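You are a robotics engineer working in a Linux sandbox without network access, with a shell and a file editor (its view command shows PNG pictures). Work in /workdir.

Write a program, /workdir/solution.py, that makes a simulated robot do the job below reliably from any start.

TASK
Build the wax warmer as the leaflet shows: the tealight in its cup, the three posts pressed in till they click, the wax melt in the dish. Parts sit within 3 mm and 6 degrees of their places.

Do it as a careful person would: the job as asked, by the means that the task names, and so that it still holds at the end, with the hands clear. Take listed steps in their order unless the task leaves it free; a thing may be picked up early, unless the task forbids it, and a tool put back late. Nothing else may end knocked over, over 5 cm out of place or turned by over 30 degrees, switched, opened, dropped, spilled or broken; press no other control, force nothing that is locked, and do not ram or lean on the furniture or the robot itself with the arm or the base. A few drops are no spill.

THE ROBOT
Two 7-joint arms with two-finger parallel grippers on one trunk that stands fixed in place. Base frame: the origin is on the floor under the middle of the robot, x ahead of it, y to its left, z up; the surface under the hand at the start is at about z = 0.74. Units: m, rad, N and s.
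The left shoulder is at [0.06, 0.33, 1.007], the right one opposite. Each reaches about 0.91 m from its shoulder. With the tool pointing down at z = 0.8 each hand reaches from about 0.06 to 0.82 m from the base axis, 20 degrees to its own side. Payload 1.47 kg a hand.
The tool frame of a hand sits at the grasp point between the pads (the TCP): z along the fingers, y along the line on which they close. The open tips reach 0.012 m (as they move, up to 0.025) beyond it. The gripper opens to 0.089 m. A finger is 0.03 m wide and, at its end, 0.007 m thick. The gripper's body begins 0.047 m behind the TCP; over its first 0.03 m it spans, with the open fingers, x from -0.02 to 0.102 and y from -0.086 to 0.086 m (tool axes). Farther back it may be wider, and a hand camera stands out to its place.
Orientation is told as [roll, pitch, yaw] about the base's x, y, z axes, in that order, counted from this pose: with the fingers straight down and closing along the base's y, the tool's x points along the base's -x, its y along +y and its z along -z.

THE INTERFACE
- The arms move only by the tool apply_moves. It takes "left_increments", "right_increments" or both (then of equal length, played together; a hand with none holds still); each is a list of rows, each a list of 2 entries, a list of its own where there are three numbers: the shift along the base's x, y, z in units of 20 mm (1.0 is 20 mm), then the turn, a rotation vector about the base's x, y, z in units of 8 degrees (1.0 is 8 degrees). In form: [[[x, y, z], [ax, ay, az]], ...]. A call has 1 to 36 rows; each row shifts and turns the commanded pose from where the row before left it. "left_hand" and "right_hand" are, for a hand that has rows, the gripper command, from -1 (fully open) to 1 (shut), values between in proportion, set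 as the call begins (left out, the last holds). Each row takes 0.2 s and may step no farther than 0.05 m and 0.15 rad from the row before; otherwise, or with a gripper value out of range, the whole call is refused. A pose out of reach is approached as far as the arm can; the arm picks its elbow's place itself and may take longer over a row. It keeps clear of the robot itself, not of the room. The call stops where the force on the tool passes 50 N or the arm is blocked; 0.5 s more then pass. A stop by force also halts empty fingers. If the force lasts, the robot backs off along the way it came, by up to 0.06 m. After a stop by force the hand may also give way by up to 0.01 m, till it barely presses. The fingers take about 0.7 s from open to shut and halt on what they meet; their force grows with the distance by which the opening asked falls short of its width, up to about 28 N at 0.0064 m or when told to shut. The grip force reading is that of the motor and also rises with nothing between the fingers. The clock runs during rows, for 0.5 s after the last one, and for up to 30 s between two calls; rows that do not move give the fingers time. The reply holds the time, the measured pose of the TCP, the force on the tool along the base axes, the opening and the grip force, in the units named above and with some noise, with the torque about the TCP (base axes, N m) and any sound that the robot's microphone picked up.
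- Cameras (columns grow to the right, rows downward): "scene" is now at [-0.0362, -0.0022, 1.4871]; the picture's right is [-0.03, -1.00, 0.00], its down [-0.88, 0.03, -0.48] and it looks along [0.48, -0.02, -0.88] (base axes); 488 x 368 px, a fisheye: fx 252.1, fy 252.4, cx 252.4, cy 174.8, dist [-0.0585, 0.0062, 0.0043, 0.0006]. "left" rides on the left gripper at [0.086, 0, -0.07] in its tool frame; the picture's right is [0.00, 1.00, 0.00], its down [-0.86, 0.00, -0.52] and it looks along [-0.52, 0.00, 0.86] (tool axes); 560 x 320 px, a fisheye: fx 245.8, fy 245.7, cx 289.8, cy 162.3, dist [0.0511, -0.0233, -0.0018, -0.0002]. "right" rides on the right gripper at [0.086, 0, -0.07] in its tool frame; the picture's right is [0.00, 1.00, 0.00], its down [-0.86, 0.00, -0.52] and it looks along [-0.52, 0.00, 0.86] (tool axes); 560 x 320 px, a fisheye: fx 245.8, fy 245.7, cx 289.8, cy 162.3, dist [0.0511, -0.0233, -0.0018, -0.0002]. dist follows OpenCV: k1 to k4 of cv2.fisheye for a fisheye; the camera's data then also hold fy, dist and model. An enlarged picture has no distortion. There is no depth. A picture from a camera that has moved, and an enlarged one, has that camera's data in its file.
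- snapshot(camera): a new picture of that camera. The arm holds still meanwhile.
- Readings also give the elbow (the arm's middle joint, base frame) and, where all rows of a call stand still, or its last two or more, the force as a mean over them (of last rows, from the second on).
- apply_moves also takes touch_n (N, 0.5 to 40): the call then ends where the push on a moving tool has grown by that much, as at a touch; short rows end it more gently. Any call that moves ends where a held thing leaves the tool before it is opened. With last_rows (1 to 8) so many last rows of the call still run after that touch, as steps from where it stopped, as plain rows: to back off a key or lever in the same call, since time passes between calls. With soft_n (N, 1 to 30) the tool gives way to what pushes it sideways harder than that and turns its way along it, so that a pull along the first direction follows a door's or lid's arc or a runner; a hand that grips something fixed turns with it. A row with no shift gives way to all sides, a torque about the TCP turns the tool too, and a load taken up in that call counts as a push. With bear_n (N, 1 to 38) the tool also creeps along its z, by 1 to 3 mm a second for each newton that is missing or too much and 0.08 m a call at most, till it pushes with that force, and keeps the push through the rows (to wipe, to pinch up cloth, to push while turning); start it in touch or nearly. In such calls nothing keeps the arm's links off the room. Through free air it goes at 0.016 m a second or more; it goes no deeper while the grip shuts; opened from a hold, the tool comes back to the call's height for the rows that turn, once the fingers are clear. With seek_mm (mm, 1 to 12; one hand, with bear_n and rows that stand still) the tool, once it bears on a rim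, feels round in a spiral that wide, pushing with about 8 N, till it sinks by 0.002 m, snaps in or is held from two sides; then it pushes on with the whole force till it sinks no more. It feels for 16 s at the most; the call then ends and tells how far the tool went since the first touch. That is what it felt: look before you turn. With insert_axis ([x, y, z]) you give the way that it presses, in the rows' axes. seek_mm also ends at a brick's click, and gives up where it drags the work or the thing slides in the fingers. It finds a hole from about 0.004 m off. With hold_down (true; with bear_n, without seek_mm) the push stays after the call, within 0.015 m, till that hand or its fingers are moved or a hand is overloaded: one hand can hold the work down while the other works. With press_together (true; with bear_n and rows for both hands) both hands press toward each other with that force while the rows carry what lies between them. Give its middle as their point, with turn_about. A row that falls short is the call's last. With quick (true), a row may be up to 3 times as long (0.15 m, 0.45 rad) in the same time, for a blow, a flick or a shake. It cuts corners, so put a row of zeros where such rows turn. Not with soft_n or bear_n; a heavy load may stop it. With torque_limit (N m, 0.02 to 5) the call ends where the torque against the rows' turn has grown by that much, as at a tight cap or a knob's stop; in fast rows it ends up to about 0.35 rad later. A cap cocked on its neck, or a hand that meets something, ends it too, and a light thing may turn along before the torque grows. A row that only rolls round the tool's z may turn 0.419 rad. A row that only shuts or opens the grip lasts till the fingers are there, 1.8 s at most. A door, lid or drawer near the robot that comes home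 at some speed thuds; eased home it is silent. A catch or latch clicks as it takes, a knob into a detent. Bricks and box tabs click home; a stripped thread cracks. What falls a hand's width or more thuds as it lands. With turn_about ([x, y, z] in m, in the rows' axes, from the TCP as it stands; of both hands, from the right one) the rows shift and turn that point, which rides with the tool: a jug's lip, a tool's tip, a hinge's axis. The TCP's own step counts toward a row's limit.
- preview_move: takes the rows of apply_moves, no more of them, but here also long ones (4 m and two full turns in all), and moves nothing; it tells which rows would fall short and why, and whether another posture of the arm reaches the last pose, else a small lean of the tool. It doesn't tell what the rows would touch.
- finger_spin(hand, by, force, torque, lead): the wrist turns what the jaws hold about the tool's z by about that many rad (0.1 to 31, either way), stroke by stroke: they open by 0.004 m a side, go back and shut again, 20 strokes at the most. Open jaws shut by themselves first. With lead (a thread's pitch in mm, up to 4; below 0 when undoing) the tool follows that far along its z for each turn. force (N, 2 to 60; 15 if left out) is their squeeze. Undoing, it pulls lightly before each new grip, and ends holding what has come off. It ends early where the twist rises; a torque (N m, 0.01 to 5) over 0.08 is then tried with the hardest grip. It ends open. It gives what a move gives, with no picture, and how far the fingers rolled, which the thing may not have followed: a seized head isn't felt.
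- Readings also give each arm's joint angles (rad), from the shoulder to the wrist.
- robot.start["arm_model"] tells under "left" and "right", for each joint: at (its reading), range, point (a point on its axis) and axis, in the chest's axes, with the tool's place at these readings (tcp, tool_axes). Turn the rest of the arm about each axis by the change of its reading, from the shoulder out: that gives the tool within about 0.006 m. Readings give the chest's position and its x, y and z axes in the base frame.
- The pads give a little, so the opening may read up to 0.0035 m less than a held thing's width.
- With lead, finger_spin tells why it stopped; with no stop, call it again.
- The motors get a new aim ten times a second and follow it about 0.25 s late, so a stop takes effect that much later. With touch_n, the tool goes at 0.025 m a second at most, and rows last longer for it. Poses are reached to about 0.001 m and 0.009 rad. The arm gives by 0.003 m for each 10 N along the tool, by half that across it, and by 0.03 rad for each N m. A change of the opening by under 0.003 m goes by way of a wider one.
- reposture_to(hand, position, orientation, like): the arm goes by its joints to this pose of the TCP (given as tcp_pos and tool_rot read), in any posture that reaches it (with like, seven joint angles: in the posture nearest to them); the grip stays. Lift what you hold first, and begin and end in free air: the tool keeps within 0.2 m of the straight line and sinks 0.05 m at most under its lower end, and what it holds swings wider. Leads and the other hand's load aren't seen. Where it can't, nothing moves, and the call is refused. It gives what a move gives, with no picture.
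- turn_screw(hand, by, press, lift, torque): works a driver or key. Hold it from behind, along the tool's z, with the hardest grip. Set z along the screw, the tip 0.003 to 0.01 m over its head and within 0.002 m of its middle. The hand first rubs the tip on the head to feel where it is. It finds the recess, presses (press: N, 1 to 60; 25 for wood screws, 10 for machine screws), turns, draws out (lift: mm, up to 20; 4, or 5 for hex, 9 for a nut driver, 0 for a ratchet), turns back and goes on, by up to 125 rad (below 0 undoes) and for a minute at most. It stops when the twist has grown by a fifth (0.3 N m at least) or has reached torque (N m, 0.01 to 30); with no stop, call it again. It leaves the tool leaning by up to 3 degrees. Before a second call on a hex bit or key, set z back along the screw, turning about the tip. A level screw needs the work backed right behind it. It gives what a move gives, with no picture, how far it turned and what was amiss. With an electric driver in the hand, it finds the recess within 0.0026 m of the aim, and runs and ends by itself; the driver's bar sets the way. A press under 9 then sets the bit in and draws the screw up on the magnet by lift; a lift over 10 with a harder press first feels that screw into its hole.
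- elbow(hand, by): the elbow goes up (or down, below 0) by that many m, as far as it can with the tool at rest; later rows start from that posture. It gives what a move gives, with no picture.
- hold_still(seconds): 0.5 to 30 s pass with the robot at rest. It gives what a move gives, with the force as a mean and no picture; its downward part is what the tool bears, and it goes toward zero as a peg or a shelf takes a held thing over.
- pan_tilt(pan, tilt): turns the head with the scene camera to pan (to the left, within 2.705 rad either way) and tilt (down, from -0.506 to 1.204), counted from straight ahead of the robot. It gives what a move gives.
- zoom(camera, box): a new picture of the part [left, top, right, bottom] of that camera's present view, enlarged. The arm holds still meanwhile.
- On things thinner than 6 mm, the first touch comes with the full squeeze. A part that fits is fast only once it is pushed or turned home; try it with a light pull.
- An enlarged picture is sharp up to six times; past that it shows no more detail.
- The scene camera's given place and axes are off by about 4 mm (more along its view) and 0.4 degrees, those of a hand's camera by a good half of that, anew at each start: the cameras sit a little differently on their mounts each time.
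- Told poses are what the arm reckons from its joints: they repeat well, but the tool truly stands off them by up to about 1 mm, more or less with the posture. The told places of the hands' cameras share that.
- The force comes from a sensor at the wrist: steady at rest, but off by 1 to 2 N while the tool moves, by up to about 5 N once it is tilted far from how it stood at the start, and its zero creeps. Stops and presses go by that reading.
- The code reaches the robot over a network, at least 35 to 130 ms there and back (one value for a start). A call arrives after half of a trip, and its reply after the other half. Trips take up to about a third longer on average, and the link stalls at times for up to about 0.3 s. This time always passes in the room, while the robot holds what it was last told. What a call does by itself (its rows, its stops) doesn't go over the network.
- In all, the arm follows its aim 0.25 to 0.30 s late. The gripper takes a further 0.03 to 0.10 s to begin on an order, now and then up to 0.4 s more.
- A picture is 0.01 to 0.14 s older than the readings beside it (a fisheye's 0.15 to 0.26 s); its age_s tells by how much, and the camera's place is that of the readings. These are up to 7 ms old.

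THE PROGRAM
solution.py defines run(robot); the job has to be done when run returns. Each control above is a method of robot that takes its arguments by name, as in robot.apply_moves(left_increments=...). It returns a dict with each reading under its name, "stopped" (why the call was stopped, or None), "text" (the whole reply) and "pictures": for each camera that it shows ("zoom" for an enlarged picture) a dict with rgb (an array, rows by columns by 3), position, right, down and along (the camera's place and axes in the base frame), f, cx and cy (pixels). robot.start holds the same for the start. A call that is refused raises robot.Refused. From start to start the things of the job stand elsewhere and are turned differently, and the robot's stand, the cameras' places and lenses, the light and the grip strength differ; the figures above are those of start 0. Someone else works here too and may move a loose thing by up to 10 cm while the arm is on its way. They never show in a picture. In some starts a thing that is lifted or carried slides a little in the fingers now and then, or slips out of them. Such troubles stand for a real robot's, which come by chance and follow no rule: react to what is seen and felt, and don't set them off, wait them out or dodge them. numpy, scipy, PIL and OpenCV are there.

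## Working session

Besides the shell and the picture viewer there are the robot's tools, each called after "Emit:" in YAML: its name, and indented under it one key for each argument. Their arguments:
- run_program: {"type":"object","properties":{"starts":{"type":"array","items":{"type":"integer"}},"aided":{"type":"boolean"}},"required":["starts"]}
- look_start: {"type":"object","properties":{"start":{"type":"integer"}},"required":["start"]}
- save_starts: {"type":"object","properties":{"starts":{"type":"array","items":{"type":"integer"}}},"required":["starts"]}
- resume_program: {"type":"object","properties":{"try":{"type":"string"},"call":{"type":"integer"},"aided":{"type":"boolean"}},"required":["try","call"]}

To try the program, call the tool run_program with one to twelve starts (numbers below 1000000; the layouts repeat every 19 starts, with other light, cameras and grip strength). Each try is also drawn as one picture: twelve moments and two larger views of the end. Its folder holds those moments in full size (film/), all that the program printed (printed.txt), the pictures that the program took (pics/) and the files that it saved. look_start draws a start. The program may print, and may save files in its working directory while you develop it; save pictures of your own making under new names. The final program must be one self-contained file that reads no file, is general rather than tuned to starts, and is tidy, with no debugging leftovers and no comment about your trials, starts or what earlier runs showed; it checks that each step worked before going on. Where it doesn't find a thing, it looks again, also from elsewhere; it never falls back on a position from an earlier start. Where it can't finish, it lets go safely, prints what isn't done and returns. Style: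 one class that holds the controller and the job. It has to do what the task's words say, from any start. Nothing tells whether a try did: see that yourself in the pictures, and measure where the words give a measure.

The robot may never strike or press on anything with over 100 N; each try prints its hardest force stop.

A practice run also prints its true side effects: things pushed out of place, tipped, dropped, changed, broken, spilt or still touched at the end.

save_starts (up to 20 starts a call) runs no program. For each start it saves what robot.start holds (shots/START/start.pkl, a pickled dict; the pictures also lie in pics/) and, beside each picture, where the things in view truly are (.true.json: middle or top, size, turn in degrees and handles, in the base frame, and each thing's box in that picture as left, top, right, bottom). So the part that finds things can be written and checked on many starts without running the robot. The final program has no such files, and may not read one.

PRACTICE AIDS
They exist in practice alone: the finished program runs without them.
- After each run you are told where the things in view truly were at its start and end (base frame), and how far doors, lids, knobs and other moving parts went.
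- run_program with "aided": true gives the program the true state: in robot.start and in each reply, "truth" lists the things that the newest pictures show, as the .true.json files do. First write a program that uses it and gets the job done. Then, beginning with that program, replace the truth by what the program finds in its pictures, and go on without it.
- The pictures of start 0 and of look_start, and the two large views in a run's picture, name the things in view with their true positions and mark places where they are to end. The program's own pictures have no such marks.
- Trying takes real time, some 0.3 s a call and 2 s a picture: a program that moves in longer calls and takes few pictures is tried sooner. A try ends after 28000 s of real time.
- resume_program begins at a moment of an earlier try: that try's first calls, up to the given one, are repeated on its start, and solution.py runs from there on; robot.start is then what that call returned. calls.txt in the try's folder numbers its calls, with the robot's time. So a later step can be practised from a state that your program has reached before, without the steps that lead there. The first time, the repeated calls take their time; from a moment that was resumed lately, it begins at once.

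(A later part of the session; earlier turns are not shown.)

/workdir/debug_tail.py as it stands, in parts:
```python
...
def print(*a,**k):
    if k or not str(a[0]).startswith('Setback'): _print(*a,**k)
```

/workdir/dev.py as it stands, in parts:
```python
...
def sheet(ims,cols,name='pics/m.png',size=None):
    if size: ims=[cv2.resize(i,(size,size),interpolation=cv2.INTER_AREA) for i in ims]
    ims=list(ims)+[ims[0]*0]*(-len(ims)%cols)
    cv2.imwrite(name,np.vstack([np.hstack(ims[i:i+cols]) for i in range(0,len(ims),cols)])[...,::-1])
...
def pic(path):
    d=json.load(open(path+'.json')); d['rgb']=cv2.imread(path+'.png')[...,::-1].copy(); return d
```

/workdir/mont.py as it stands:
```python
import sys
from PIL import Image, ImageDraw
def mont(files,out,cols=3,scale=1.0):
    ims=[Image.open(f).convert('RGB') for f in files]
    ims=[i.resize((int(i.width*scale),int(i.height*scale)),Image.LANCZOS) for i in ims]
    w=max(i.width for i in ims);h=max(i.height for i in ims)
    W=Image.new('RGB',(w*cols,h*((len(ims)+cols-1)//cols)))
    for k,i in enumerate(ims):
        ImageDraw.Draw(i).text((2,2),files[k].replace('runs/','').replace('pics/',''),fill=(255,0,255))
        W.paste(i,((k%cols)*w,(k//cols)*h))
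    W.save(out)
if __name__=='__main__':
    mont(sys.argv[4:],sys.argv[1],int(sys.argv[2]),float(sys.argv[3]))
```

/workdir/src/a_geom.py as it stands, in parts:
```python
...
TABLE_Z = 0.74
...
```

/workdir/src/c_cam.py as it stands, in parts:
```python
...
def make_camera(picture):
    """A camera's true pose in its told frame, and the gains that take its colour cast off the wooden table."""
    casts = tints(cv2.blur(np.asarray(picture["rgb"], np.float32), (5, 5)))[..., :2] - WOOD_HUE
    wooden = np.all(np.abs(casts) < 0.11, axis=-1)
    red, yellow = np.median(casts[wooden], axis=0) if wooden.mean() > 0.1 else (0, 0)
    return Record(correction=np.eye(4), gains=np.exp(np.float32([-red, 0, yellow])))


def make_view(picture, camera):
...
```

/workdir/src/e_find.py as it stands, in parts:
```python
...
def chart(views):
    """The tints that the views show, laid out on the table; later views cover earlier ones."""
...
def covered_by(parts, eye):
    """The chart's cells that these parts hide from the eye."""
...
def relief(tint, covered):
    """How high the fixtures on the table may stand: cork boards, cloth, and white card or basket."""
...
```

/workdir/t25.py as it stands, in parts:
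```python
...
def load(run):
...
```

```bash
cd /workdir && for s in 256 265; do ./brief.sh runs/041_start$s | grep -v -E ' down post| spot ' | sed -n '5,24p' | cut -d' ' -f2- | cut -c1-130; done; ./brief.sh runs/041_start261 | sed -n '/c200 DROP/,/c273/p' | cut -d' ' -f2- | cut -c1-150
```

```text
c54 final | err [-1.1 0.9 -0.4] tilt 24.4 24
c82 final | err [-1.3 -0.4 -0.5] tilt 0.7 0
c92 DROP post 6 9 [(array([41., 17., 32.]), 86)]
c94 SETBACK drop
c99 seated 0.14 [-4.1 -0.3 0.1] 2.6 | err [ -4.6 -28. 39.3] tilt 2.7 86 v019
c99 SETBACK the post isn't in its seat
c103 second right post 0.5 | err [ 0.8 2.3 -1. ] tilt 90.0 86 v021
c103 final | err [ 0.8 2.3 -1. ] tilt 90.0 86
c103 plan right True 1 20.5 lean 45 45 cost 11.0
c105 check 0.54 | err [-0.2 0.9 -1.1] tilt 90.0 86 v022
c115 held 0.60 1.12 -2,0,0 [0.1 0.4 2.9] | err [0.4 3.4 2.2] tilt 0.5 3 v024
c123 seated 0.08112358980348006 [-2.1 -3.6 0.2] 1.6 | err [-4. 7.9 -5.6] tilt 1.6 16 v027
c123 SETBACK the post isn't in its seat
c125 inspect right post 0.28 | err [-30.2 -3.2 -8.9] tilt 27.9 16 v028
c127 second right post 0.41 | err [-40.9 -2.5 -32. ] tilt 10.7 16 v029
c135 inspect right post 0.042129111717447744 | err [112. -23.3 -28.8] tilt 3.8 16 v030
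c145 inspect right post 0.4 | err [ 16.8 22.5 -30.8] tilt 29.5 16 v031
c147 second right post 0.13 | err [ 6.4 17.1 -21. ] tilt 153.5 16 v032
c151 inspect right post 0.29 | err [ 4.4 17.7 -63.8] tilt 107.2 16 v033
c155 inspect right post 0.33 | err [-48.1 67.2 -25.3] tilt 29.0 16 v034
c85 final | err [ 0.9 -1.6 -0.5] tilt 0.3 0
c96 DROP post 8 11 [(array([ 28., -17., 33.]), 87)]
c98 SETBACK drop
c103 seated 0.22 [-7.5 9.3 0.1] 6.3 | err [-4.2 -9.8 38.2] tilt 6.4 87 v019
c103 SETBACK the post isn't in its seat
c105 inspect right post 0.36 | err [-25.1 35.6 39.5] tilt 27.3 87 v020
c109 second left post 0.37 | err [ -4.7 9.4 -19. ] tilt 90.0 87 v021
c119 inspect right post 0.38 | err [-46.6 0.4 14. ] tilt 30.4 87 v022
c121 second right post 0.34 | err [-74.1 10.9 21.5] tilt 0.0 87 v023
c129 inspect right post 0.42 | err [-17.3 -12.2 13.5] tilt 0.8 87 v024
c149 SETBACK the post is nowhere to be seen
c154 seated 0.24 [-8.7 10.6 0.1] 6.9 | err [-5.1 -8.8 38. ] tilt 7.0 87 v026
c154 SETBACK the post isn't in its seat
c156 inspect right post 0.36 | err [-20.1 -14.2 39.8] tilt 0.6 87 v027
c160 second left post 0.37 | err [ 0.2 -2.6 -2. ] tilt 90.0 87 v028
c176 inspect right post 0.41 | err [-17.3 -11.6 14.1] tilt 1.3 87 v029
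c200 SETBACK the post is nowhere to be seen
c205 seated 0.18 [-3.5 4.1 -0.2] 1.1 | err [ -2.7 -11.9 37.9] tilt 1.1 87 v031
c205 SETBACK the post isn't in its seat
c207 inspect right post 0.36 | err [-23.8 -16.8 37.2] tilt 2.6 87 v032
c200 DROP post 9 17 [(array([ 9., 84., 6.]), 90)]
c202 SETBACK drop
c207 seated 0.07352629652687699 [ 3.5 2.3 -0.1] 1.0 | err [-73.5 -1.9 -0.7] tilt 1.0 0 v041
c207 SETBACK the post isn't in its seat
c210 inspect right post 0.44 | err [-58. -0.5 -1.5] tilt 34.1 0 v042
c212 second right post 0.28 | err [-41.3 -7.4 -41. ] tilt 90.0 0 v043
c223 second right post 0.67 | err [0.4 0.1 0.1] tilt 89.9 90 v045
c223 final | err [0.3 0.2 0. ] tilt 90.0 90
c223 plan left False 1 10.5 lean 0 0 cost 9.0
c239 down False gap 0.0 short 27.4 [0.4, -0.9, 2.7]
c251 inspect left post 0.46 | err [ 3.6 -0.6 2.3] tilt 89.4 90 v049
c253 second left post 0.66 | err [ 1.9 -1. -0. ] tilt 90.0 90 v050
c253 final | err [ 1.9 -1. 0. ] tilt 90.0 90
c253 plan left True 1 7.1 lean 0 0 cost 5.0
c255 check 0.59 | err [ 2.7 -0.6 0.9] tilt 88.9 90 v051
c258 SETBACK the fingers met something beside the post
c266 inspect left post 0.48 | err [ 4.2 -1. 1.8] tilt 89.5 90 v052
c268 second left post 0.67 | err [ 1.9 -0.8 -0. ] tilt 90.0 90 v053
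c268 final | err [ 2. -0.8 0. ] tilt 90.0 90
c268 plan left True 1 11.1 lean 0 0 cost 9.0
c270 check 0.58 | err [ 2.9 -1. 1.1] tilt 88.7 90 v054
c273 SETBACK the fingers met something beside the post
```

```bash
cd /workdir && sed -n '/c223 plan/,/c258/p' runs/041_start261/log.txt | cut -d' ' -f2- | cut -c1-150; sed -n '/c103 plan/,/c123 SET/p' runs/041_start256/log.txt | cut -d' ' -f2- | cut -c1-150;  python mont.py pics/m.png 4 0.6 runs/041_start256/v0{22,24,27,28}* runs/041_start265/v0{20,21,27,28}* runs/041_start261/v0{46,48,50,51}*
```

```text
c223 plan left False 1 10.5 lean 0 0 cost 9.0
c228 check 0.68 | err [ 0.9 -1.6 -0.3] tilt 90.3 90 v046
c230 grip 0.0099 28.1 [0.9 0.4 0.2] [0.2, 0.4, 0.1]
c237 sidebase 0.0 [0. 0. 0.]
c237 held 0.60 1.04 2,0,0 [-1.3  0.1 -1.3] | err [-0.3 -0.2 -0.7] tilt 89.4 90 v047
c237 side | err [-0.3 -0.2 -0.7] tilt 89.4 90 v048
c239 down False gap 0.0 short 27.4 [0.4, -0.9, 2.7]
c249 spot post 0.61 | err [14.4 -0.5  0. ] tilt 90.0 90
c251 inspect left post 0.46 | err [ 3.6 -0.6  2.3] tilt 89.4 90 v049
c253 second left post 0.66 | err [ 1.9 -1.  -0. ] tilt 90.0 90 v050
c253 final | err [ 1.9 -1.   0. ] tilt 90.0 90
c253 plan left True 1 7.1 lean 0 0 cost 5.0
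c255 check 0.59 | err [ 2.7 -0.6  0.9] tilt 88.9 90 v051
c258 SETBACK the fingers met something beside the post
c103 plan right True 1 20.5 lean 45 45 cost 11.0
c105 check 0.54 | err [-0.2  0.9 -1.1] tilt 90.0 86 v022
c107 grip 0.0101 28.1 [-0.   0.1 -0.6] [0.2, -0.4, -0.1]
c112 base 0.53 | err [ 0.1  0.7 -0.1] tilt 0.1 0 yaw 0.5 v023
c115 sidebase 0.43 [-0.2  3.  -1.7]
c115 held 0.60 1.12 -2,0,0 [0.1 0.4 2.9] | err [0.4 3.4 2.2] tilt 0.5 3 v024
c115 side | err [0.4 3.4 2.2] tilt 0.5 3 v025
c117 down True gap 32.9 short -0.3 [-0.1, -0.5, -1.1]
c122 base 0.5 | err [-0.3  0.1 -0.5] tilt 0.1 0 yaw 0.3 v026
c123 seated 0.08112358980348006 [-2.1 -3.6  0.2] 1.6 | err [-4.   7.9 -5.6] tilt 1.6 16 v027
c123 SETBACK the post isn't in its seat
```

View /workdir/pics/m.png

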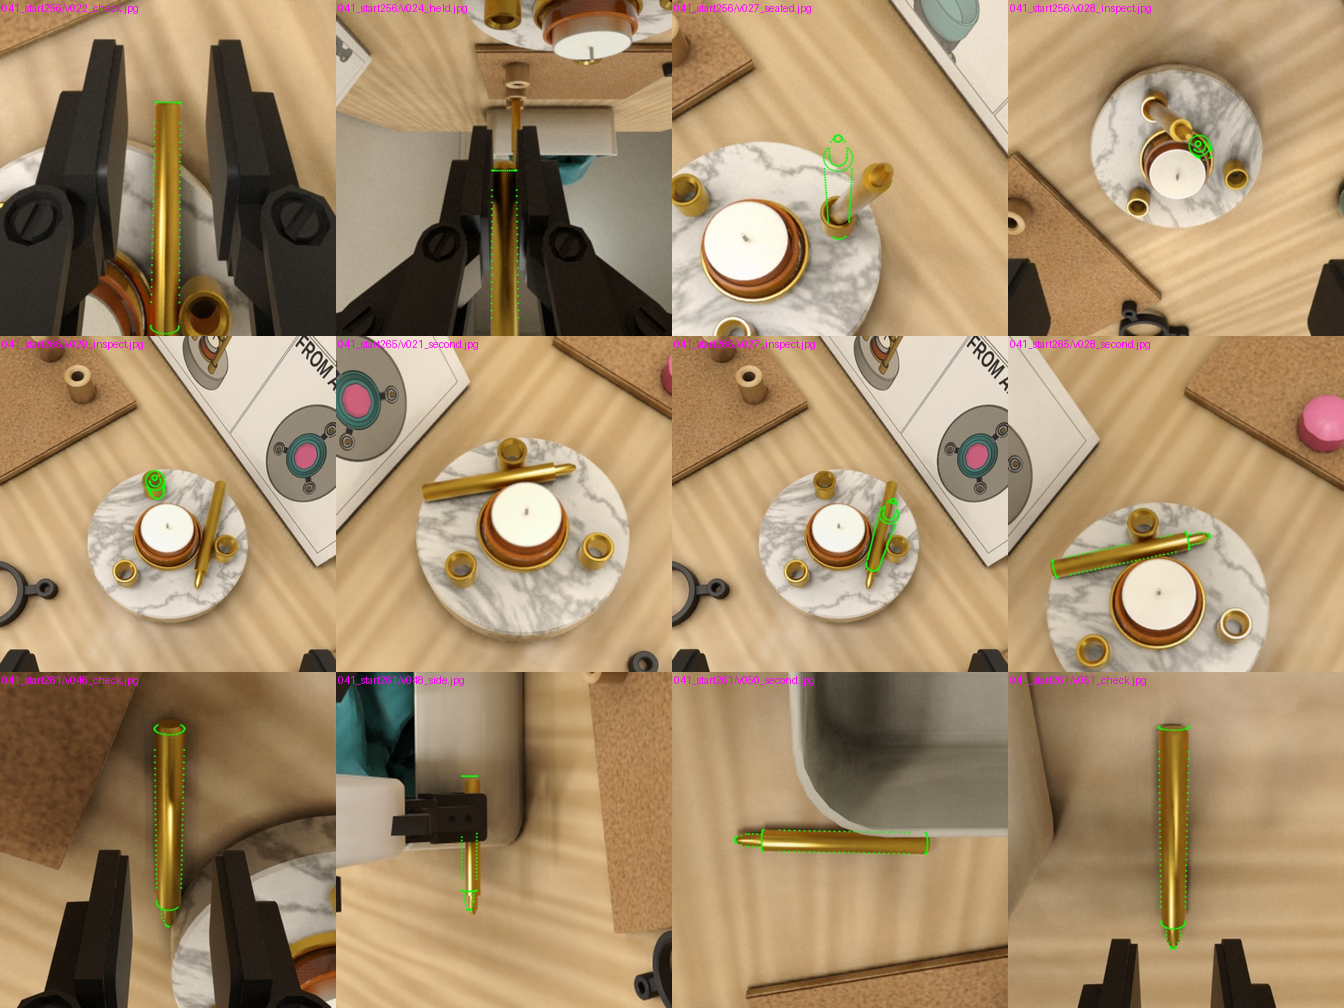

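```bash
cd /workdir && cat > t30.py <<'E'
from t25 import *
ims=[]
for run in ('041_start261','041_start256','041_start265','041_start259'):
    d='runs/'+run; cam=make_camera(pic(d+'/pics/000_scene'))
    S=sorted(glob.glob(d+'/pics/*_scene.png'))[1]; n=int(os.path.basename(S)[:3])
    V=[make_view(pic(S[:-4]),cam)]+[make_view(pic(f'{d}/pics/{n+k:03d}_zoom'),cam) for k in(1,2,3)]
    t=chart(V); h=relief(t,covered_by([],None))-TABLE_Z
    g=t[...,2]-(t[...,0]-t[...,1])/3; im=np.uint8(np.clip(np.exp(np.dstack([g+t[...,0],g,g-t[...,1]]))-12,0,255)).copy()
    for lv,c in((0.005,(0,0,255)),(0.015,(255,0,0)),(0.09,(255,0,255))): cv2.drawContours(im,cv2.findContours(np.uint8(h>lv),cv2.RETR_LIST,1)[0],-1,c,1)
    ims.append(im[::-1,::-1][:,:760].copy())
sheet(ims,2)
E
python t30.py; python - <<'E'
import json,glob
for f in sorted(glob.glob('/workdir/shots/*/pics/*.true.json')):
    d=json.load(open(f)); L=d if isinstance(d,list) else d.get('things',d)
    T=[t for t in L if 'basket' in t['name']]
    if T: print(T); break
E
```

```text
[{'name': 'washing basket', 'centre': [0.67, 0.49, 0.782], 'size': [0.3, 0.23, 0.085], 'yaw': -90.0, 'tilt': 0, 'foot_top_z': [0.74, 0.825], 'box': [94, 146, 294, 282]}]
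```

View /workdir/pics/m.png

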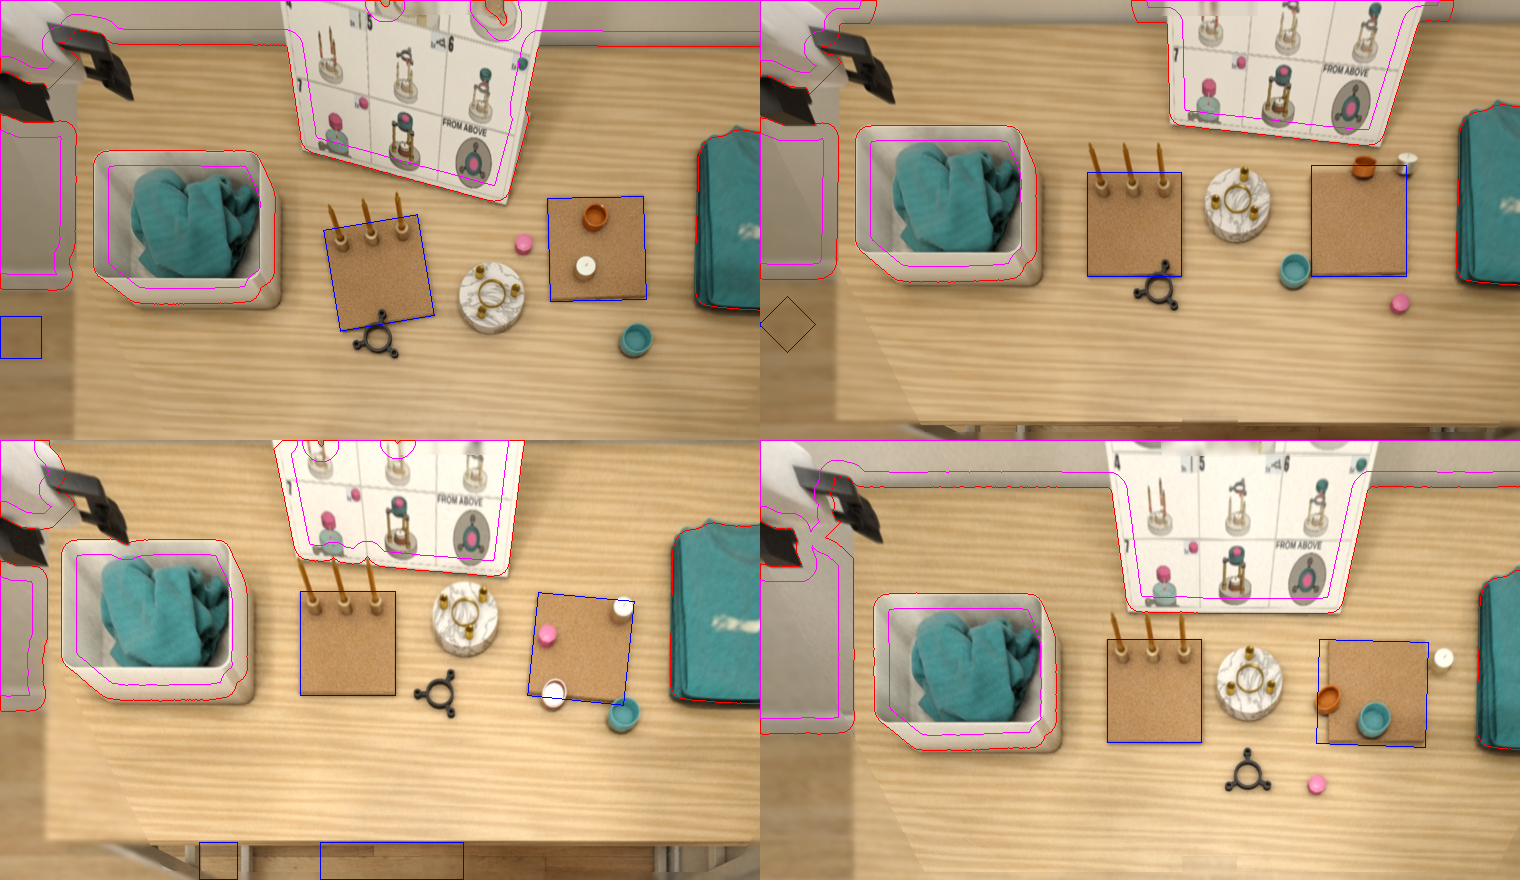

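```bash
cd /workdir && ls && wc -l src/*.py && cat make.sh && cat ed.py
```

```text
F.pkl
brief.sh
bundle.py
debug_tail.py
dev.py
ed.py
fing.py
h_drop.py
h_drop2.py
h_drop3.py
h_flip.py
h_resume.py
h_stuck.py
h_trace.py
lib0.py
m2.py
m3.py
m4.py
m5.py
m6.py
m7.py
make.sh
measure.py
mont.py
o1
o2
old
pics
runs
shots
side.py
solution.py
src
start0
stats.py
t1.py
t10.py
t11.py
t12.py
t13.py
t14.py
t15.py
t16.py
t17.py
t18.py
t19.py
t2.py
t20.py
t21.py
t22.py
t23.py
t24.py
t25.py
t26.py
t27.py
t28.py
t29.py
t3.py
t30.py
t4.py
t5.py
t6.py
t7.py
t8.py
t9.py
tab.py
   82 src/a_geom.py
  128 src/b_shapes.py
   55 src/c_cam.py
   82 src/d_fit.py
  329 src/e_find.py
  199 src/f_arm.py
  763 src/g_job.py
 1638 total
#!/bin/bash
cd /workdir
if [ "$1" = final ]; then cat src/*.py | grep -v '# DEBUG$' > solution.py; else cat src/*.py debug_tail.py $1 > solution.py; fi
python -c "import ast;ast.parse(open('solution.py').read())"; wc -l solution.py
def sub(path, old, new):
    s=open(path).read(); assert s.count(old)==1,(path,old[:50],s.count(old)); open(path,'w').write(s.replace(old,new))
def block(path, start, end, new):
    s=open(path).read(); i=s.index(start); j=s.index(end,i+1) if end else len(s); open(path,'w').write(s[:i]+new+s[j:])
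A,B,C,D,E,F,G=['/workdir/src/'+n+'.py' for n in 'a_geom b_shapes c_cam d_fit e_find f_arm g_job'.split()]
```

```bash
cd /workdir && cat src/g_job.py
```

```text
# ---------------------------------------------------------------------------- the controller and the job

HANDS = {"left": 1, "right": -1}
ORDER = ("cup", "tealight", "post", "post", "post", "ring", "dish", "melt")
SEATS = {"cup": [(0, 0, 26)], "tealight": [(0, 0, 29.4)], "post": triple(44, 26.3), "ring": [(0, 0, 104.3)],
         "dish": [(0, 0, 107.3)], "melt": [(0, 0, 118.3)]}
LIKELY, FOUND, CERTAIN, PLAIN = 0.25, 0.33, 0.42, 0.5  # scores of a fit
APPROACH = 0.025
CRUISING_Z = TABLE_Z + 0.047
HANDY_SPOT = np.array([0.52, 0.0, TABLE_Z])  # where both hands reach with ease
TRIES = 12


class Setback(Exception):
    """A step didn't work out; the message says how."""


FAILURES = (Setback, ValueError, cv2.error)


def make_part(kind):
    """What is known of a part, also where it was sought in vain, which grips failed and where it was stuck."""
    return Record(kind=kind, frame=None, seat=None, pressed=False, decoys=[], failed=[], stuck_at=[])


class WaxWarmerJob:
    def __init__(self, robot):
        self.robot = robot
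        self.readings = dict(robot.start)
        chest = pose(robot.start["chest position"], np.transpose(robot.start["chest axes"]))
        self.arms = {hand: make_arm(robot.start["arm_model"][hand], chest) for hand in HANDS}
        self.aim = {hand: self.tool(hand) for hand in HANDS}
        self.bias = {hand: np.zeros(3) for hand in HANDS}
        self.cameras = {name: make_camera(robot.start["pictures"][name]) for name in ("scene", *HANDS)}
        self.parked = set()
        self.sounds = ""
        self.relief = np.full(CHART_CELLS.shape[:2], TABLE_Z)
        self.base, *self.parts = (make_part(kind) for kind in ("base", *ORDER))
        self.base_is_lost = True
        self.holders = []

    # ------------------------------------------------------------------------ moving

    def call(self, control, **arguments):
        try:
            reply = getattr(self.robot, control)(**arguments)
        except self.robot.Refused as refusal:
            raise Setback(f"{control} was refused: {refusal}") from refusal
        self.readings.update(reply)
        self.sounds += str(reply.get("heard") or "")
        return reply

    def tool(self, hand):
        turn = Rotation.from_euler("xyz", self.readings[f"{hand}_tool_rot"]).as_matrix() @ np.diag([-1, 1, -1])
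        return pose(self.readings[f"{hand}_tcp_pos"], turn)

    def opening(self, hand):
        return self.readings[f"{hand}_grip_width"]

    def heard_click(self):
        return "snap" in self.sounds or "click" in self.sounds

    def can_follow(self, hand, path):
        joints = np.array(self.readings[f"{hand}_joint angles"])
        return joints_after(self.arms[hand], joints, [self.aim[hand], *path]) is not None

    def move(self, hand, path, step=0.04, opening=None, touch=None):
        """Leads the tool along a path. Tells whether it got there without touching anything."""
        goals = [shifted(goal, -self.bias[hand]) for goal in path]
        poses = [self.aim[hand], *steps_along([self.aim[hand], *goals], step)]
        poses += [poses[-1]] * (2 if path else 5)
        options = {} if touch is None else {"touch_n": touch}
        if opening is not None:
            options[f"{hand}_hand"] = float(np.clip(1 - 2 * opening / WIDEST, -1, 1))
        for first in range(0, len(poses) - 1, 36):
            leg = poses[first:first + 37]
            rows = [[(shift / 0.02).tolist(), (np.degrees(turn) / 8).tolist()]
                    for shift, turn in map(difference, leg, leg[1:])]
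            stopped = self.call("apply_moves", **{f"{hand}_increments": rows}, **options)["stopped"]
            if stopped:
                self.aim[hand] = self.tool(hand)
                if touch is None or "left the tool" in stopped:
                    raise Setback(stopped)
                return False
            self.aim[hand] = leg[-1]
        if touch is None:
            miss = np.linalg.norm(difference(self.aim[hand], self.tool(hand))[0])
            self.aim[hand] = between(self.aim[hand], self.tool(hand), 0.25 if miss < 0.002 else 1)
            if miss > 0.008 and path:
                raise Setback(f"the {hand} hand fell short")
        return True

    def follow(self, hand, arch, goal, step, opening=None):
        """Rises to an arch, goes along it and sinks to the goal, resting at the corners so as not to cut them."""
        if arch[0][2, 3] > self.aim[hand][2, 3] + 0.005:
            self.move(hand, arch[:1], step=0.015)
        self.move(hand, arch, step=step, opening=opening)
        if abs(arch[-1][2, 3] - goal[2, 3]) > 1e-4:
            self.move(hand, [goal], step=0.012)

    def travel(self, hand, goal, opening):
        body = gripper_points(max(opening, round(self.opening(hand), 2)))
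        self.follow(hand, self.route(self.aim[hand], goal, body), goal, 0.04, opening)

    def park(self, hand):
        """Brings the arm to a known posture beside the work, out of the scene camera's way."""
        if hand in self.parked:
            return
        goal = hand_pose((0.5, 0.42 * HANDS[hand], 1.08), 0, 35)
        self.bias[hand] = np.zeros(3)
        rise = 1.0 - self.aim[hand][2, 3]
        with suppress(Setback):
            if rise > 0:
                self.move(hand, [shifted(self.aim[hand], UP * min(rise, 0.14)), goal])
        orientation = Rotation.from_matrix(goal[:3, :3] @ np.diag([-1, 1, -1])).as_euler("xyz")
        try:
            self.call("reposture_to", hand=hand, position=goal[:3, 3].tolist(), orientation=orientation.tolist(),
                      like=[0, -0.4, 0, 2.3, 0, 0.9, 0])
        except Setback:
            self.move(hand, [goal])
        self.aim[hand] = self.tool(hand)
        self.parked.add(hand)

    def work_with(self, hand):
        for other in HANDS.keys() - {hand}:
            self.park(other)
        self.parked.discard(hand)

    # ------------------------------------------------------------------------ what stands where

    def shape_of(self, part):
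        """The base's shape includes the parts that are seated on it."""
        seated = [other for other in self.parts if part is self.base and other.seat is not None]
        return sum((placed(SHAPES[other.kind], other.seat) for other in seated), SHAPES[part.kind])

    def middle(self, part):
        return transform(part.frame, middle_of(part.kind))

    def note_pose(self, part, frame):
        """Takes a new pose for a part; what is seated goes along with the base."""
        part.frame = frame
        for other in self.parts:
            if other.seat is not None:
                other.frame = self.base.frame @ pose(other.seat)

    def way_to_base(self, part):
        if part.frame is None or self.base.frame is None:
            return np.inf
        return np.linalg.norm((self.middle(part) - self.middle(self.base))[:2])

    def is_at_base(self, part):
        return part is not self.base and self.way_to_base(part) < 0.085

    def obstacles(self, ignoring=None):
        loose = [part for part in (self.base, *self.parts) if part.frame is not None and part.seat is None]
        return ([(SHAPES["holder"], frame) for frame in self.holders]
                + [(self.shape_of(part), part.frame) for part in loose if part is not ignoring])

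    def floor(self, points):
        cells = np.clip((points[..., :2] - CHART_CORNER) / CELL + 0.5, 0, np.array(self.relief.shape) - 1).astype(int)
        return self.relief[cells[..., 0], cells[..., 1]]

    def is_clear(self, points, ignoring, margin, floor_margin):
        if np.any(points[:, 2] < np.maximum(self.floor(points) + floor_margin, TABLE_Z - MM)):
            return False
        for shape, frame in self.obstacles(ignoring):
            near = points[np.sum((points - frame[:3, 3]) ** 2, axis=1) < 0.16 ** 2]
            if len(near) and distance_to(shape, transform(inverse(frame), near)).min() < margin:
                return False
        return True

    def is_buried(self, points):
        """Whether any of the points lies well inside the table, the base or what is seated on it."""
        points = transform(inverse(self.base.frame), points) + 0.008 * UP
        return np.minimum(points[:, 2], distance_to(self.shape_of(self.base), points)).min() < -0.003

    def route(self, start, goal, body, ignoring=None):
        """A straight path for a body of points that arches over whatever stands in its way."""
        line = [start, *steps_along([start, goal], 0.025)]
        lifts = []
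        for tool in line:
            points = transform(tool, body)
            heights = np.arange(max(0.0, CRUISING_Z - points[:, 2].min()), 0.25, 0.01)
            clear = (lift for lift in heights if self.is_clear(points + lift * UP, ignoring, 0.018, 0.012))
            lifts.append(next(clear, 0.25))
        lifts = ndimage.maximum_filter1d(lifts, 3)
        lifts = np.minimum(np.maximum.accumulate(lifts), np.maximum.accumulate(lifts[::-1])[::-1])
        return [shifted(tool, lift * UP) for tool, lift in zip(line, lifts)]

    # ------------------------------------------------------------------------ looking

    def zoom(self, camera, frame, middle, radius):
        """An enlarged view of the ball round a point, from a camera that stands at that frame."""
        whole = make_view(self.robot.start["pictures"][camera], self.cameras[camera])
        whole.frame = frame
        size = np.array(whole.rgb.shape[1::-1])
        half = min(whole.focal[0] * np.arctan2(radius, np.linalg.norm(middle - frame[:3, 3])), size.min() / 2 - 1)
        centre = np.clip(project(whole, middle), half, size - half)
        reply = self.call("zoom", camera=camera, box=np.concatenate([centre - half, centre + half]).tolist())
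        return make_view(reply["pictures"]["zoom"], self.cameras[camera])

    def hand_view(self, hand, middle, radius):
        """Also notes how far the tool, judged by its camera's place, stands off its reading."""
        mount = CAMERA_MOUNT @ self.cameras[hand].correction
        view = self.zoom(hand, self.tool(hand) @ mount, middle, radius)
        view.tool = view.frame @ inverse(mount)
        view.screens = [gripper_screen(view.tool, self.opening(hand))]
        self.bias[hand] = difference(self.tool(hand), view.tool)[0]
        return view

    def seen_past(self, view, part):
        """The view with everything but the part marked as standing in the way."""
        screens = view.screens + [shape_screen(*thing) for thing in self.obstacles(part)[len(self.holders):]]
        return Record(**{**vars(view), "screens": screens})

    def without_twins(self, view, part, level=CHART_LEVEL):
        """The view with known things that look like the part painted out; the base is as white as the tealight."""
        kinds = (part.kind, "base") if part.kind == "tealight" and level == CHART_LEVEL else (part.kind,)
        mask = np.zeros(view.rgb.shape[:2], np.uint8)
        for twin in (self.base, *self.parts):
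            if twin.kind in kinds and twin is not part and twin.frame is not None:
                hull = cv2.convexHull(np.int32(project(view, transform(twin.frame, skin(twin.kind))).clip(-9000, 9000)))
                cv2.fillConvexPoly(mask, hull, 1)
                cv2.polylines(mask, [hull], True, 1, int(np.clip(0.006 / pixel_size(view, self.middle(twin)), 1, 60)))
        painted = cv2.inpaint(np.uint8(view.rgb.clip(0, 255)), mask, 3, cv2.INPAINT_TELEA)
        return Record(**{**vars(view), "rgb": np.where(mask[..., None], cv2.blur(painted, (7, 7)), view.rgb)})

    def calibrate_hand_camera(self, hand):
        """Finds how the camera truly sits from where it sees the open fingers."""
        self.move(hand, [], opening=WIDEST)
        for _ in range(3):
            reply = self.call("zoom", camera=hand, box=[150, 140, 430, 320])
            view = make_view(reply["pictures"]["zoom"], self.cameras[hand])
            tool = view.frame @ inverse(CAMERA_MOUNT)
            seen, score = refine(open_finger_outline(), tool, view, freedom(3, 0.25), pivot=view.frame[:3, 3],
                                 widths=(24, 16, 8, 4, 2, 1.5, 1, 1))
            self.note("calibrate", hand, score)  # DEBUG
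            if score > 0.6:
                self.cameras[hand].correction = inverse(view.frame) @ tool @ inverse(seen) @ view.frame
                return

    def scene_views(self):
        for hand in HANDS:
            self.park(hand)
        whole = make_view(self.call("snapshot", camera="scene")["pictures"]["scene"], self.cameras["scene"])
        middles = [np.array([0.56, side, TABLE_Z]) for side in (0.35, -0.35, 0.0)]
        return [whole] + [self.zoom("scene", whole.frame, middle, 0.29) for middle in middles]

    def spot(self, part, views, tint, others):
        """Looks for a part wherever the others aren't. Notes its rough pose and tells whether it shows."""
        others = [other for other in others if other is not part and other.frame is not None]
        allowed = (self.relief < TABLE_Z + 0.02) & (np.abs(CHART_CELLS - (0.6, 0)) < (0.36, 0.62)).all(axis=-1)
        allowed &= ~covered_by(others, views[0].frame[:3, 3])
        taken = [self.middle(other) for other in others] + part.decoys
        best_score = FOUND
        for spot in likely_spots(tint, part.kind, allowed, 8):
            point = np.append(spot, CHART_LEVEL)
            view = self.without_twins(most_central(views, point), part)
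            frame, score = locate(part.kind, self.shape_of(part), view, point, 0.055 if part.kind == "post" else 0.025)
            middle = transform(frame, middle_of(part.kind))
            if score > best_score and not is_near(middle, taken, 0.025):
                level = self.floor(middle + np.array(triple(10, 0)) * MM).max()
                self.note_pose(part, rested(part.kind, frame, view, [level], 0.02))
                best_score = score
            if best_score > PLAIN:
                break
        self.note("spot", part.kind, best_score, part=part)  # DEBUG
        return best_score > FOUND

    def still_there(self, part, views):
        if part.frame is None or is_near(self.middle(part), part.decoys, 0.01):
            return False
        view = self.seen_past(most_central(views, self.middle(part)), part)
        return search(part.kind, [part.frame], view, 0.008, freedom(2, 2), self.shape_of(part))[1] > FOUND

    def survey(self, wanted):
        """Checks from the head what has moved. Tells whether the wanted part is in view."""
        views = self.scene_views()
        tint = chart(views)
        self.relief = relief(tint, covered_by([self.base], views[0].frame[:3, 3]))
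        lost = [part for part in (self.base, *self.parts) if part.seat is None and not self.still_there(part, views)]
        return all([self.spot(part, views, tint, [self.base, *self.parts]) or part is not wanted for part in lost])

    def go_look(self, part, target, distance, unlike=None):
        """Brings a hand to where it has a free view of the target, if need be unlike an earlier view."""
< truncated lines 288-488 >
...slides if is_free(further, slide))
            return is_near(end, part.stuck_at, 0.012), -grips_at(*slide), -later, np.linalg.norm(end - HANDY_SPOT)

        turns = (-12, 0, 12, 90, 168, 180, 192, 270) if part.kind == "post" else range(0, 360, 45)
        slides = [transform(yawed(turn), length * unit(part.frame[:3, 2] * (1, 1, 0)))
                  for turn, length in product(turns, (0.02, 0.04, 0.07, 0.1)) if turn % 180 == 0 or length < 0.05]
        return sorted(filter(is_free, slides), key=drawback)

    def pressing_pose(self, hand, part, slide):
        """The easiest tool pose in which shut fingers have room to get at a part and slide it, or None."""
        for contact, aside in product(fingertip_places(part.kind, part.frame, slide), (0, 4, -4)):
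            tools = np.array(list(fingertip_poses(contact, aside * MM)))
            efforts = strain(self.arms[hand], tools)
            for tool in tools[np.argsort(efforts)[:np.isfinite(efforts).sum()]]:
                points = transform(tool, gripper_points(0))
                if (self.can_slide(points, slide, part, 2.5 * MM) and self.is_clear(points + 0.004 * UP, None, 0, 0)
                        and self.can_follow(hand, [tool, shifted(tool, slide)])):
                    return tool
        return None

    # ------------------------------------------------------------------------ handling a part

    def lower(self, hand, path, touch, beyond=0.0, step=0.002):
        """Goes by feel along a path, and that far beyond it. Gives the height by which it stays above."""
        *waypoints, goal = path
        self.aim[hand] = self.tool(hand)
        self.move(hand, [*waypoints, shifted(goal, -beyond * UP)], step=step, touch=touch)
        return self.tool(hand)[2, 3] + self.bias[hand][2] - goal[2, 3]

    def pick_up(self, hand, part, grasp):
        width = KINDS[part.kind].width * MM
        outward = part.frame[:3, 2] if part.frame[2, 2] > 0.85 else UP
        away = outward * (0.058 if part.kind == "post" else APPROACH)
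        self.travel(hand, shifted(part.frame @ grasp, away), width + 0.011)
        view = self.seen_past(self.hand_view(hand, self.middle(part), size_of(part.kind) + 0.015), part)
        frame, score = search(part.kind, [part.frame], view, 0.004, freedom((1, 1, 0.3), 0.7))
        self.note("check", score, part=Record(kind=part.kind, frame=frame), view=view)  # DEBUG
        if score < LIKELY:
            part.decoys = [self.middle(part)]
            raise Setback(f"the {part.kind} has moved")
        part.frame, pick = frame, frame @ grasp
        part.failed.append(pick)
        if self.lower(hand, [shifted(pick, away), pick], touch=4, step=0.003) > 0.003:
            raise Setback(f"the fingers met something beside the {part.kind}")
        self.move(hand, [], opening=0.0)
        self.note("grip", self.opening(hand), self.readings[f"{hand}_grip_force"], np.round(difference(pick, shifted(self.tool(hand), self.bias[hand]))[0] / MM, 1), self.readings[f"{hand}_contact_force"])  # DEBUG
        self.check_hold(hand, part)
        part.failed.pop()
        part.pressed = False
        self.move(hand, [shifted(pick, APPROACH * outward)], step=0.008)

    def holds(self, hand, part):
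        misfit = abs(self.opening(hand) + MM - KINDS[part.kind].width * MM)
        return self.readings[f"{hand}_grip_force"] > 5 and misfit < 0.004

    def check_hold(self, hand, part):
        if not self.holds(hand, part):
            raise Setback(f"the {part.kind} isn't between the fingers")

    def carry(self, hand, part, grasp, place):
        """Takes the held part low over the table, and up and over its goal at the end."""
        slide = SLIDE * extent(part.kind)[1]
        held = [transform(inverse(grasp), skin(part.kind)) - sunk * place[2, :3] for sunk in (0, slide)]
        body = np.concatenate([gripper_points(KINDS[part.kind].width * MM), *held])
        level = shifted(place, UP * (self.aim[hand][2, 3] - place[2, 3]))
        arch = self.route(self.aim[hand], level, body, part)
        try:
            self.follow(hand, arch, shifted(place, (APPROACH + slide) * UP), 0.025)
        finally:
            part.frame = self.tool(hand) @ inverse(grasp)
        self.check_hold(hand, part)

    def line_up(self, hand, part, plan):
        """Looks at the held part and at its goal till the one is right above the other."""
        for _ in range(4):
            if plan.goal.seat is not None:
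                self.measure_base(hand)
            plan.grasp = self.measure_grasp(hand, part, plan.grasp)
            places, gap = self.placements(part.kind, plan.goal, plan.grasp)
            places = sorted(places, key=lambda place: np.linalg.norm(difference(plan.place, place)[1]))
            place = next((place for place in places if self.fits(part, shifted(place, 2 * MM * UP), 0.006, False)
                          and self.can_follow(hand, [place])), None)
            if place is None:
                raise Setback(f"the {part.kind} can't be put in as it is held")
            shift, turn = difference(plan.place, place)
            plan.place = place
            if np.linalg.norm(shift[:2]) < 0.005 and np.linalg.norm(turn) < 0.07:
                return gap
            self.carry(hand, part, plan.grasp, place)
        raise Setback(f"the {part.kind} keeps shifting")

    def push_in(self, hand, part, path):
        """Presses the held post into its socket, on and on while it goes in. Tells whether it is home."""
        self.sounds = ""
        for force in (8, 12, 15):
            short, path = self.lower(hand, path, touch=force, beyond=0.006), path[-1:]
            self.note("down", "post", "gap", 0, "short", round(short / MM, 1), self.sounds, self.readings[f"{hand}_contact_force"])  # DEBUG
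            part.pressed = self.heard_click()
            if part.pressed or not -0.004 < short < 0.0115:
                break
        return part.pressed

    def put_down(self, hand, part, plan):
        """Lowers the held part onto its goal by feel; a post is pressed till it clicks."""
        self.carry(hand, part, plan.grasp, plan.place)
        for _ in range(3):
            gap = self.line_up(hand, part, plan)
            self.move(hand, [shifted(plan.place, 0.022 * UP)], step=0.004)
            path = [shifted(plan.place, 0.02 * UP), plan.place]
            if part.kind == "post" and plan.goal.seat is not None and gap < MM:
                is_down = self.push_in(hand, part, path)
            else:
                is_down = self.lower(hand, path, touch=4, beyond=0.0 if gap > MM else 0.002) < 0.0025
                self.note("down", is_down, "gap", round(gap / MM, 1), "short", round((self.tool(hand)[2, 3] + self.bias[hand][2] - plan.place[2, 3]) / MM, 1), self.readings[f"{hand}_contact_force"])  # DEBUG
            if is_down or not self.move(hand, [shifted(plan.place, APPROACH * UP)], step=0.002, touch=5):
                return self.let_go(hand)
        raise Setback(f"the {part.kind} doesn't go in")

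    def let_go(self, hand):
        self.move(hand, [], opening=self.opening(hand) + 0.0065)
        self.move(hand, [shifted(self.aim[hand], self.bias[hand] + 0.055 * UP)], step=0.012)

    def put_back(self, hand, part, grasp, origin):
        """Frees the hand after a setback: what it holds goes back, or at least down till it rests."""
        way_back = Record(grasp=grasp, goal=Record(seat=None, frame=origin), place=origin @ grasp)
        with suppress(*FAILURES):
            if self.holds(hand, part):
                return self.put_down(hand, part, way_back)
        with suppress(Setback):
            if self.holds(hand, part):
                self.lower(hand, [self.aim[hand]], touch=3, beyond=self.aim[hand][2, 3] - TABLE_Z)
        self.let_go(hand)

    def bring(self, part):
        """One go at bringing a part to its seat, or to where it can be gripped better."""
        if self.base_is_lost:
            self.find(self.base)
            self.base_is_lost = False
        hand = self.find(part)
        seats = self.seats_for(part)
        astray = transform(self.base.frame, seats[0].seat + middle_of(part.kind)) - self.middle(part)
        if part.kind == "melt" and np.linalg.norm(astray) < 0.025 and not part.pressed:
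            return self.press([hand], part, [astray * (1, 1, 0)], 3)
        hands = sorted(HANDS, key=lambda other: other != hand)
        plan = self.plan(part, seats, hands) or self.plan(part, self.free_places(part), hands)
        if plan is None:
            return self.work_loose(hands, part)
        self.work_with(plan.hand)
        origin = part.frame
        try:
            self.pick_up(plan.hand, part, plan.grasp)
            origin = part.frame
            self.put_down(plan.hand, part, plan)
        except FAILURES:
            self.put_back(plan.hand, part, plan.grasp, origin)
            raise

    def look_at_seat(self, part, seat):
        """Gives the hand that looked and how far the part is off its seat, if it sits level there."""
        middle = transform(self.base.frame, seat + middle_of(part.kind))
        hand = self.go_look(part, middle, 0.2)
        self.measure_base(hand)
        expected = self.base.frame @ pose(seat)
        view = self.seen_past(self.hand_view(hand, middle, size_of(part.kind) + 0.02), part)
        self.keep("seat", kind=part.kind, view=view, expected=expected)  # DEBUG
        guesses = expected @ turns_of(KINDS[part.kind].step)[:3]
        frame, score = search(part.kind, guesses, view, 0.006, freedom((3, 3, 1), 3))
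        frame = with_true_top(part.kind, frame, view)
        shift, tilt = frame[:3, 3] - expected[:3, 3], angle(frame[:3, 2], expected[:3, 2])
        self.note("seated", score, np.round(shift / MM, 1), round(tilt, 1), part=Record(kind=part.kind, frame=frame), view=view)  # DEBUG
        if score < FOUND or tilt > 5 or np.linalg.norm(shift) > 0.006:
            raise Setback(f"the {part.kind} isn't in its seat")
        part.frame = frame
        return hand, shift

    def press(self, hands, part, slides, force, strokes=1):
        """Presses on the part's top with shut fingers and takes it along the first slide that a hand can do."""
        for slide, hand in product(slides, hands):
            tool = self.pressing_pose(hand, part, slide)
            if tool is not None:
                break
        else:
            raise Setback(f"the fingers can't get at the {part.kind}")
        self.work_with(hand)
        for _ in range(strokes):
            self.travel(hand, shifted(tool, 0.015 * UP), 0.0)
            self.move(hand, [])
            self.lower(hand, [tool], touch=force, beyond=0.014, step=0.001)
            self.note("press", slide, "lean", round(angle(-tool[:3, 2], UP)), "y", tool[:3, 1], "tip", transform(tool, UP * tip_reach(0)) - self.middle(part), "dz", round((self.tool(hand)[2, 3] + self.bias[hand][2] - tool[2, 3]) / MM, 1), self.readings[f"{hand}_contact_force"])  # DEBUG
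            start = shifted(self.aim[hand], self.bias[hand] - 0.8 * MM * UP)
            self.move(hand, [start, shifted(start, slide)], step=max(0.5 * MM, np.linalg.norm(slide) / 25), touch=10)
            self.move(hand, [shifted(self.aim[hand], 0.04 * UP)], step=0.012)
            self.note("stroke", part=part)  # DEBUG
        part.frame, part.pressed = shifted(part.frame, slide), True

    def work_loose(self, hands, part):
        """Slides a part that can't be gripped where it lies. A post may roll only a little with each stroke."""
        if part.kind == "post":
            self.relief = cut_back(self.relief, part.frame)
        part.stuck_at.append(self.middle(part))
        self.press(hands, part, self.ways_out(part), force=3, strokes=3 if part.kind == "post" else 1)
        part.stuck_at.append(self.middle(part))

    def settle(self, part):
        """Checks that the part sits right. A post that hasn't clicked is pressed; the melt is centred."""
        if not self.is_at_base(part):
            return
        seat = min((goal.seat for goal in self.seats_for(part)),
                   key=lambda seat: np.linalg.norm(transform(self.base.frame, seat) - part.frame[:3, 3]))
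        for force, tolerance in zip((9, 18, None, None), np.array((1.3, 1.6, 2, 2.8)) * MM):
            hand, shift = self.look_at_seat(part, seat)
            if part.kind == "post" and force and not part.pressed:
                self.sounds = ""
                self.press([hand], part, [np.zeros(3)], force)
                part.pressed = self.heard_click()
            elif part.kind == "melt" and np.linalg.norm(shift[:2]) > tolerance:
                self.press([hand], part, [-shift * (1, 1, 0)], 2)
            elif part.kind == "post" or np.linalg.norm(shift) < 2.8 * MM:
                part.seat = seat
                return
        raise Setback(f"the {part.kind} doesn't sit right")

    # ------------------------------------------------------------------------ the whole job

    def get_ready(self):
        """Learns how the cameras sit and what stands where."""
        for hand in HANDS:
            self.park(hand)
            self.calibrate_hand_camera(hand)
        self.call("pan_tilt", pan=0, tilt=0.85)
        views = self.scene_views()
        tint = chart(views)
        self.relief = relief(tint, covered_by([], None))
        if self.spot(self.base, views, tint, []):
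            rough = self.base.frame
            with suppress(Setback):
                self.inspect(self.base, self.middle(self.base))
                self.cameras["scene"].correction = pose(difference(rough, self.base.frame)[0] @ views[0].frame[:3, :3])
                self.base_is_lost = False
        self.survey(self.base)
        self.holders = [part.frame for part in self.parts if part.kind == "post" and part.frame is not None]
        self.parts.sort(key=lambda part: (ORDER.index(part.kind), self.way_to_base(part)))

    def attempt(self, step, *arguments):
        try:
            step(*arguments)
        except FAILURES as setback:
            print(f"Setback: {setback}")
            self.note("SETBACK", setback)  # DEBUG

    def install(self, part):
        for _ in range(TRIES):
            self.attempt(self.bring, part)
            self.attempt(self.settle, part)
            if part.seat is not None:
                return True
        return False

    def report(self):
        undone = [f"a {part.kind} isn't in place" for part in self.parts if part.seat is None]
        undone += ["a post gave no click" for part in self.parts
                   if part.kind == "post" and part.seat is not None and not part.pressed]
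        print("Not done: " + "; ".join(undone) if undone else "The wax warmer is built and all three posts clicked.")

    def build(self):
        self.attempt(self.get_ready)
        for part in self.parts:
            if not self.install(part):
                break
        for hand in HANDS:
            self.attempt(self.park, hand)
        self.report()


def run(robot):
    WaxWarmerJob(robot).build()
```

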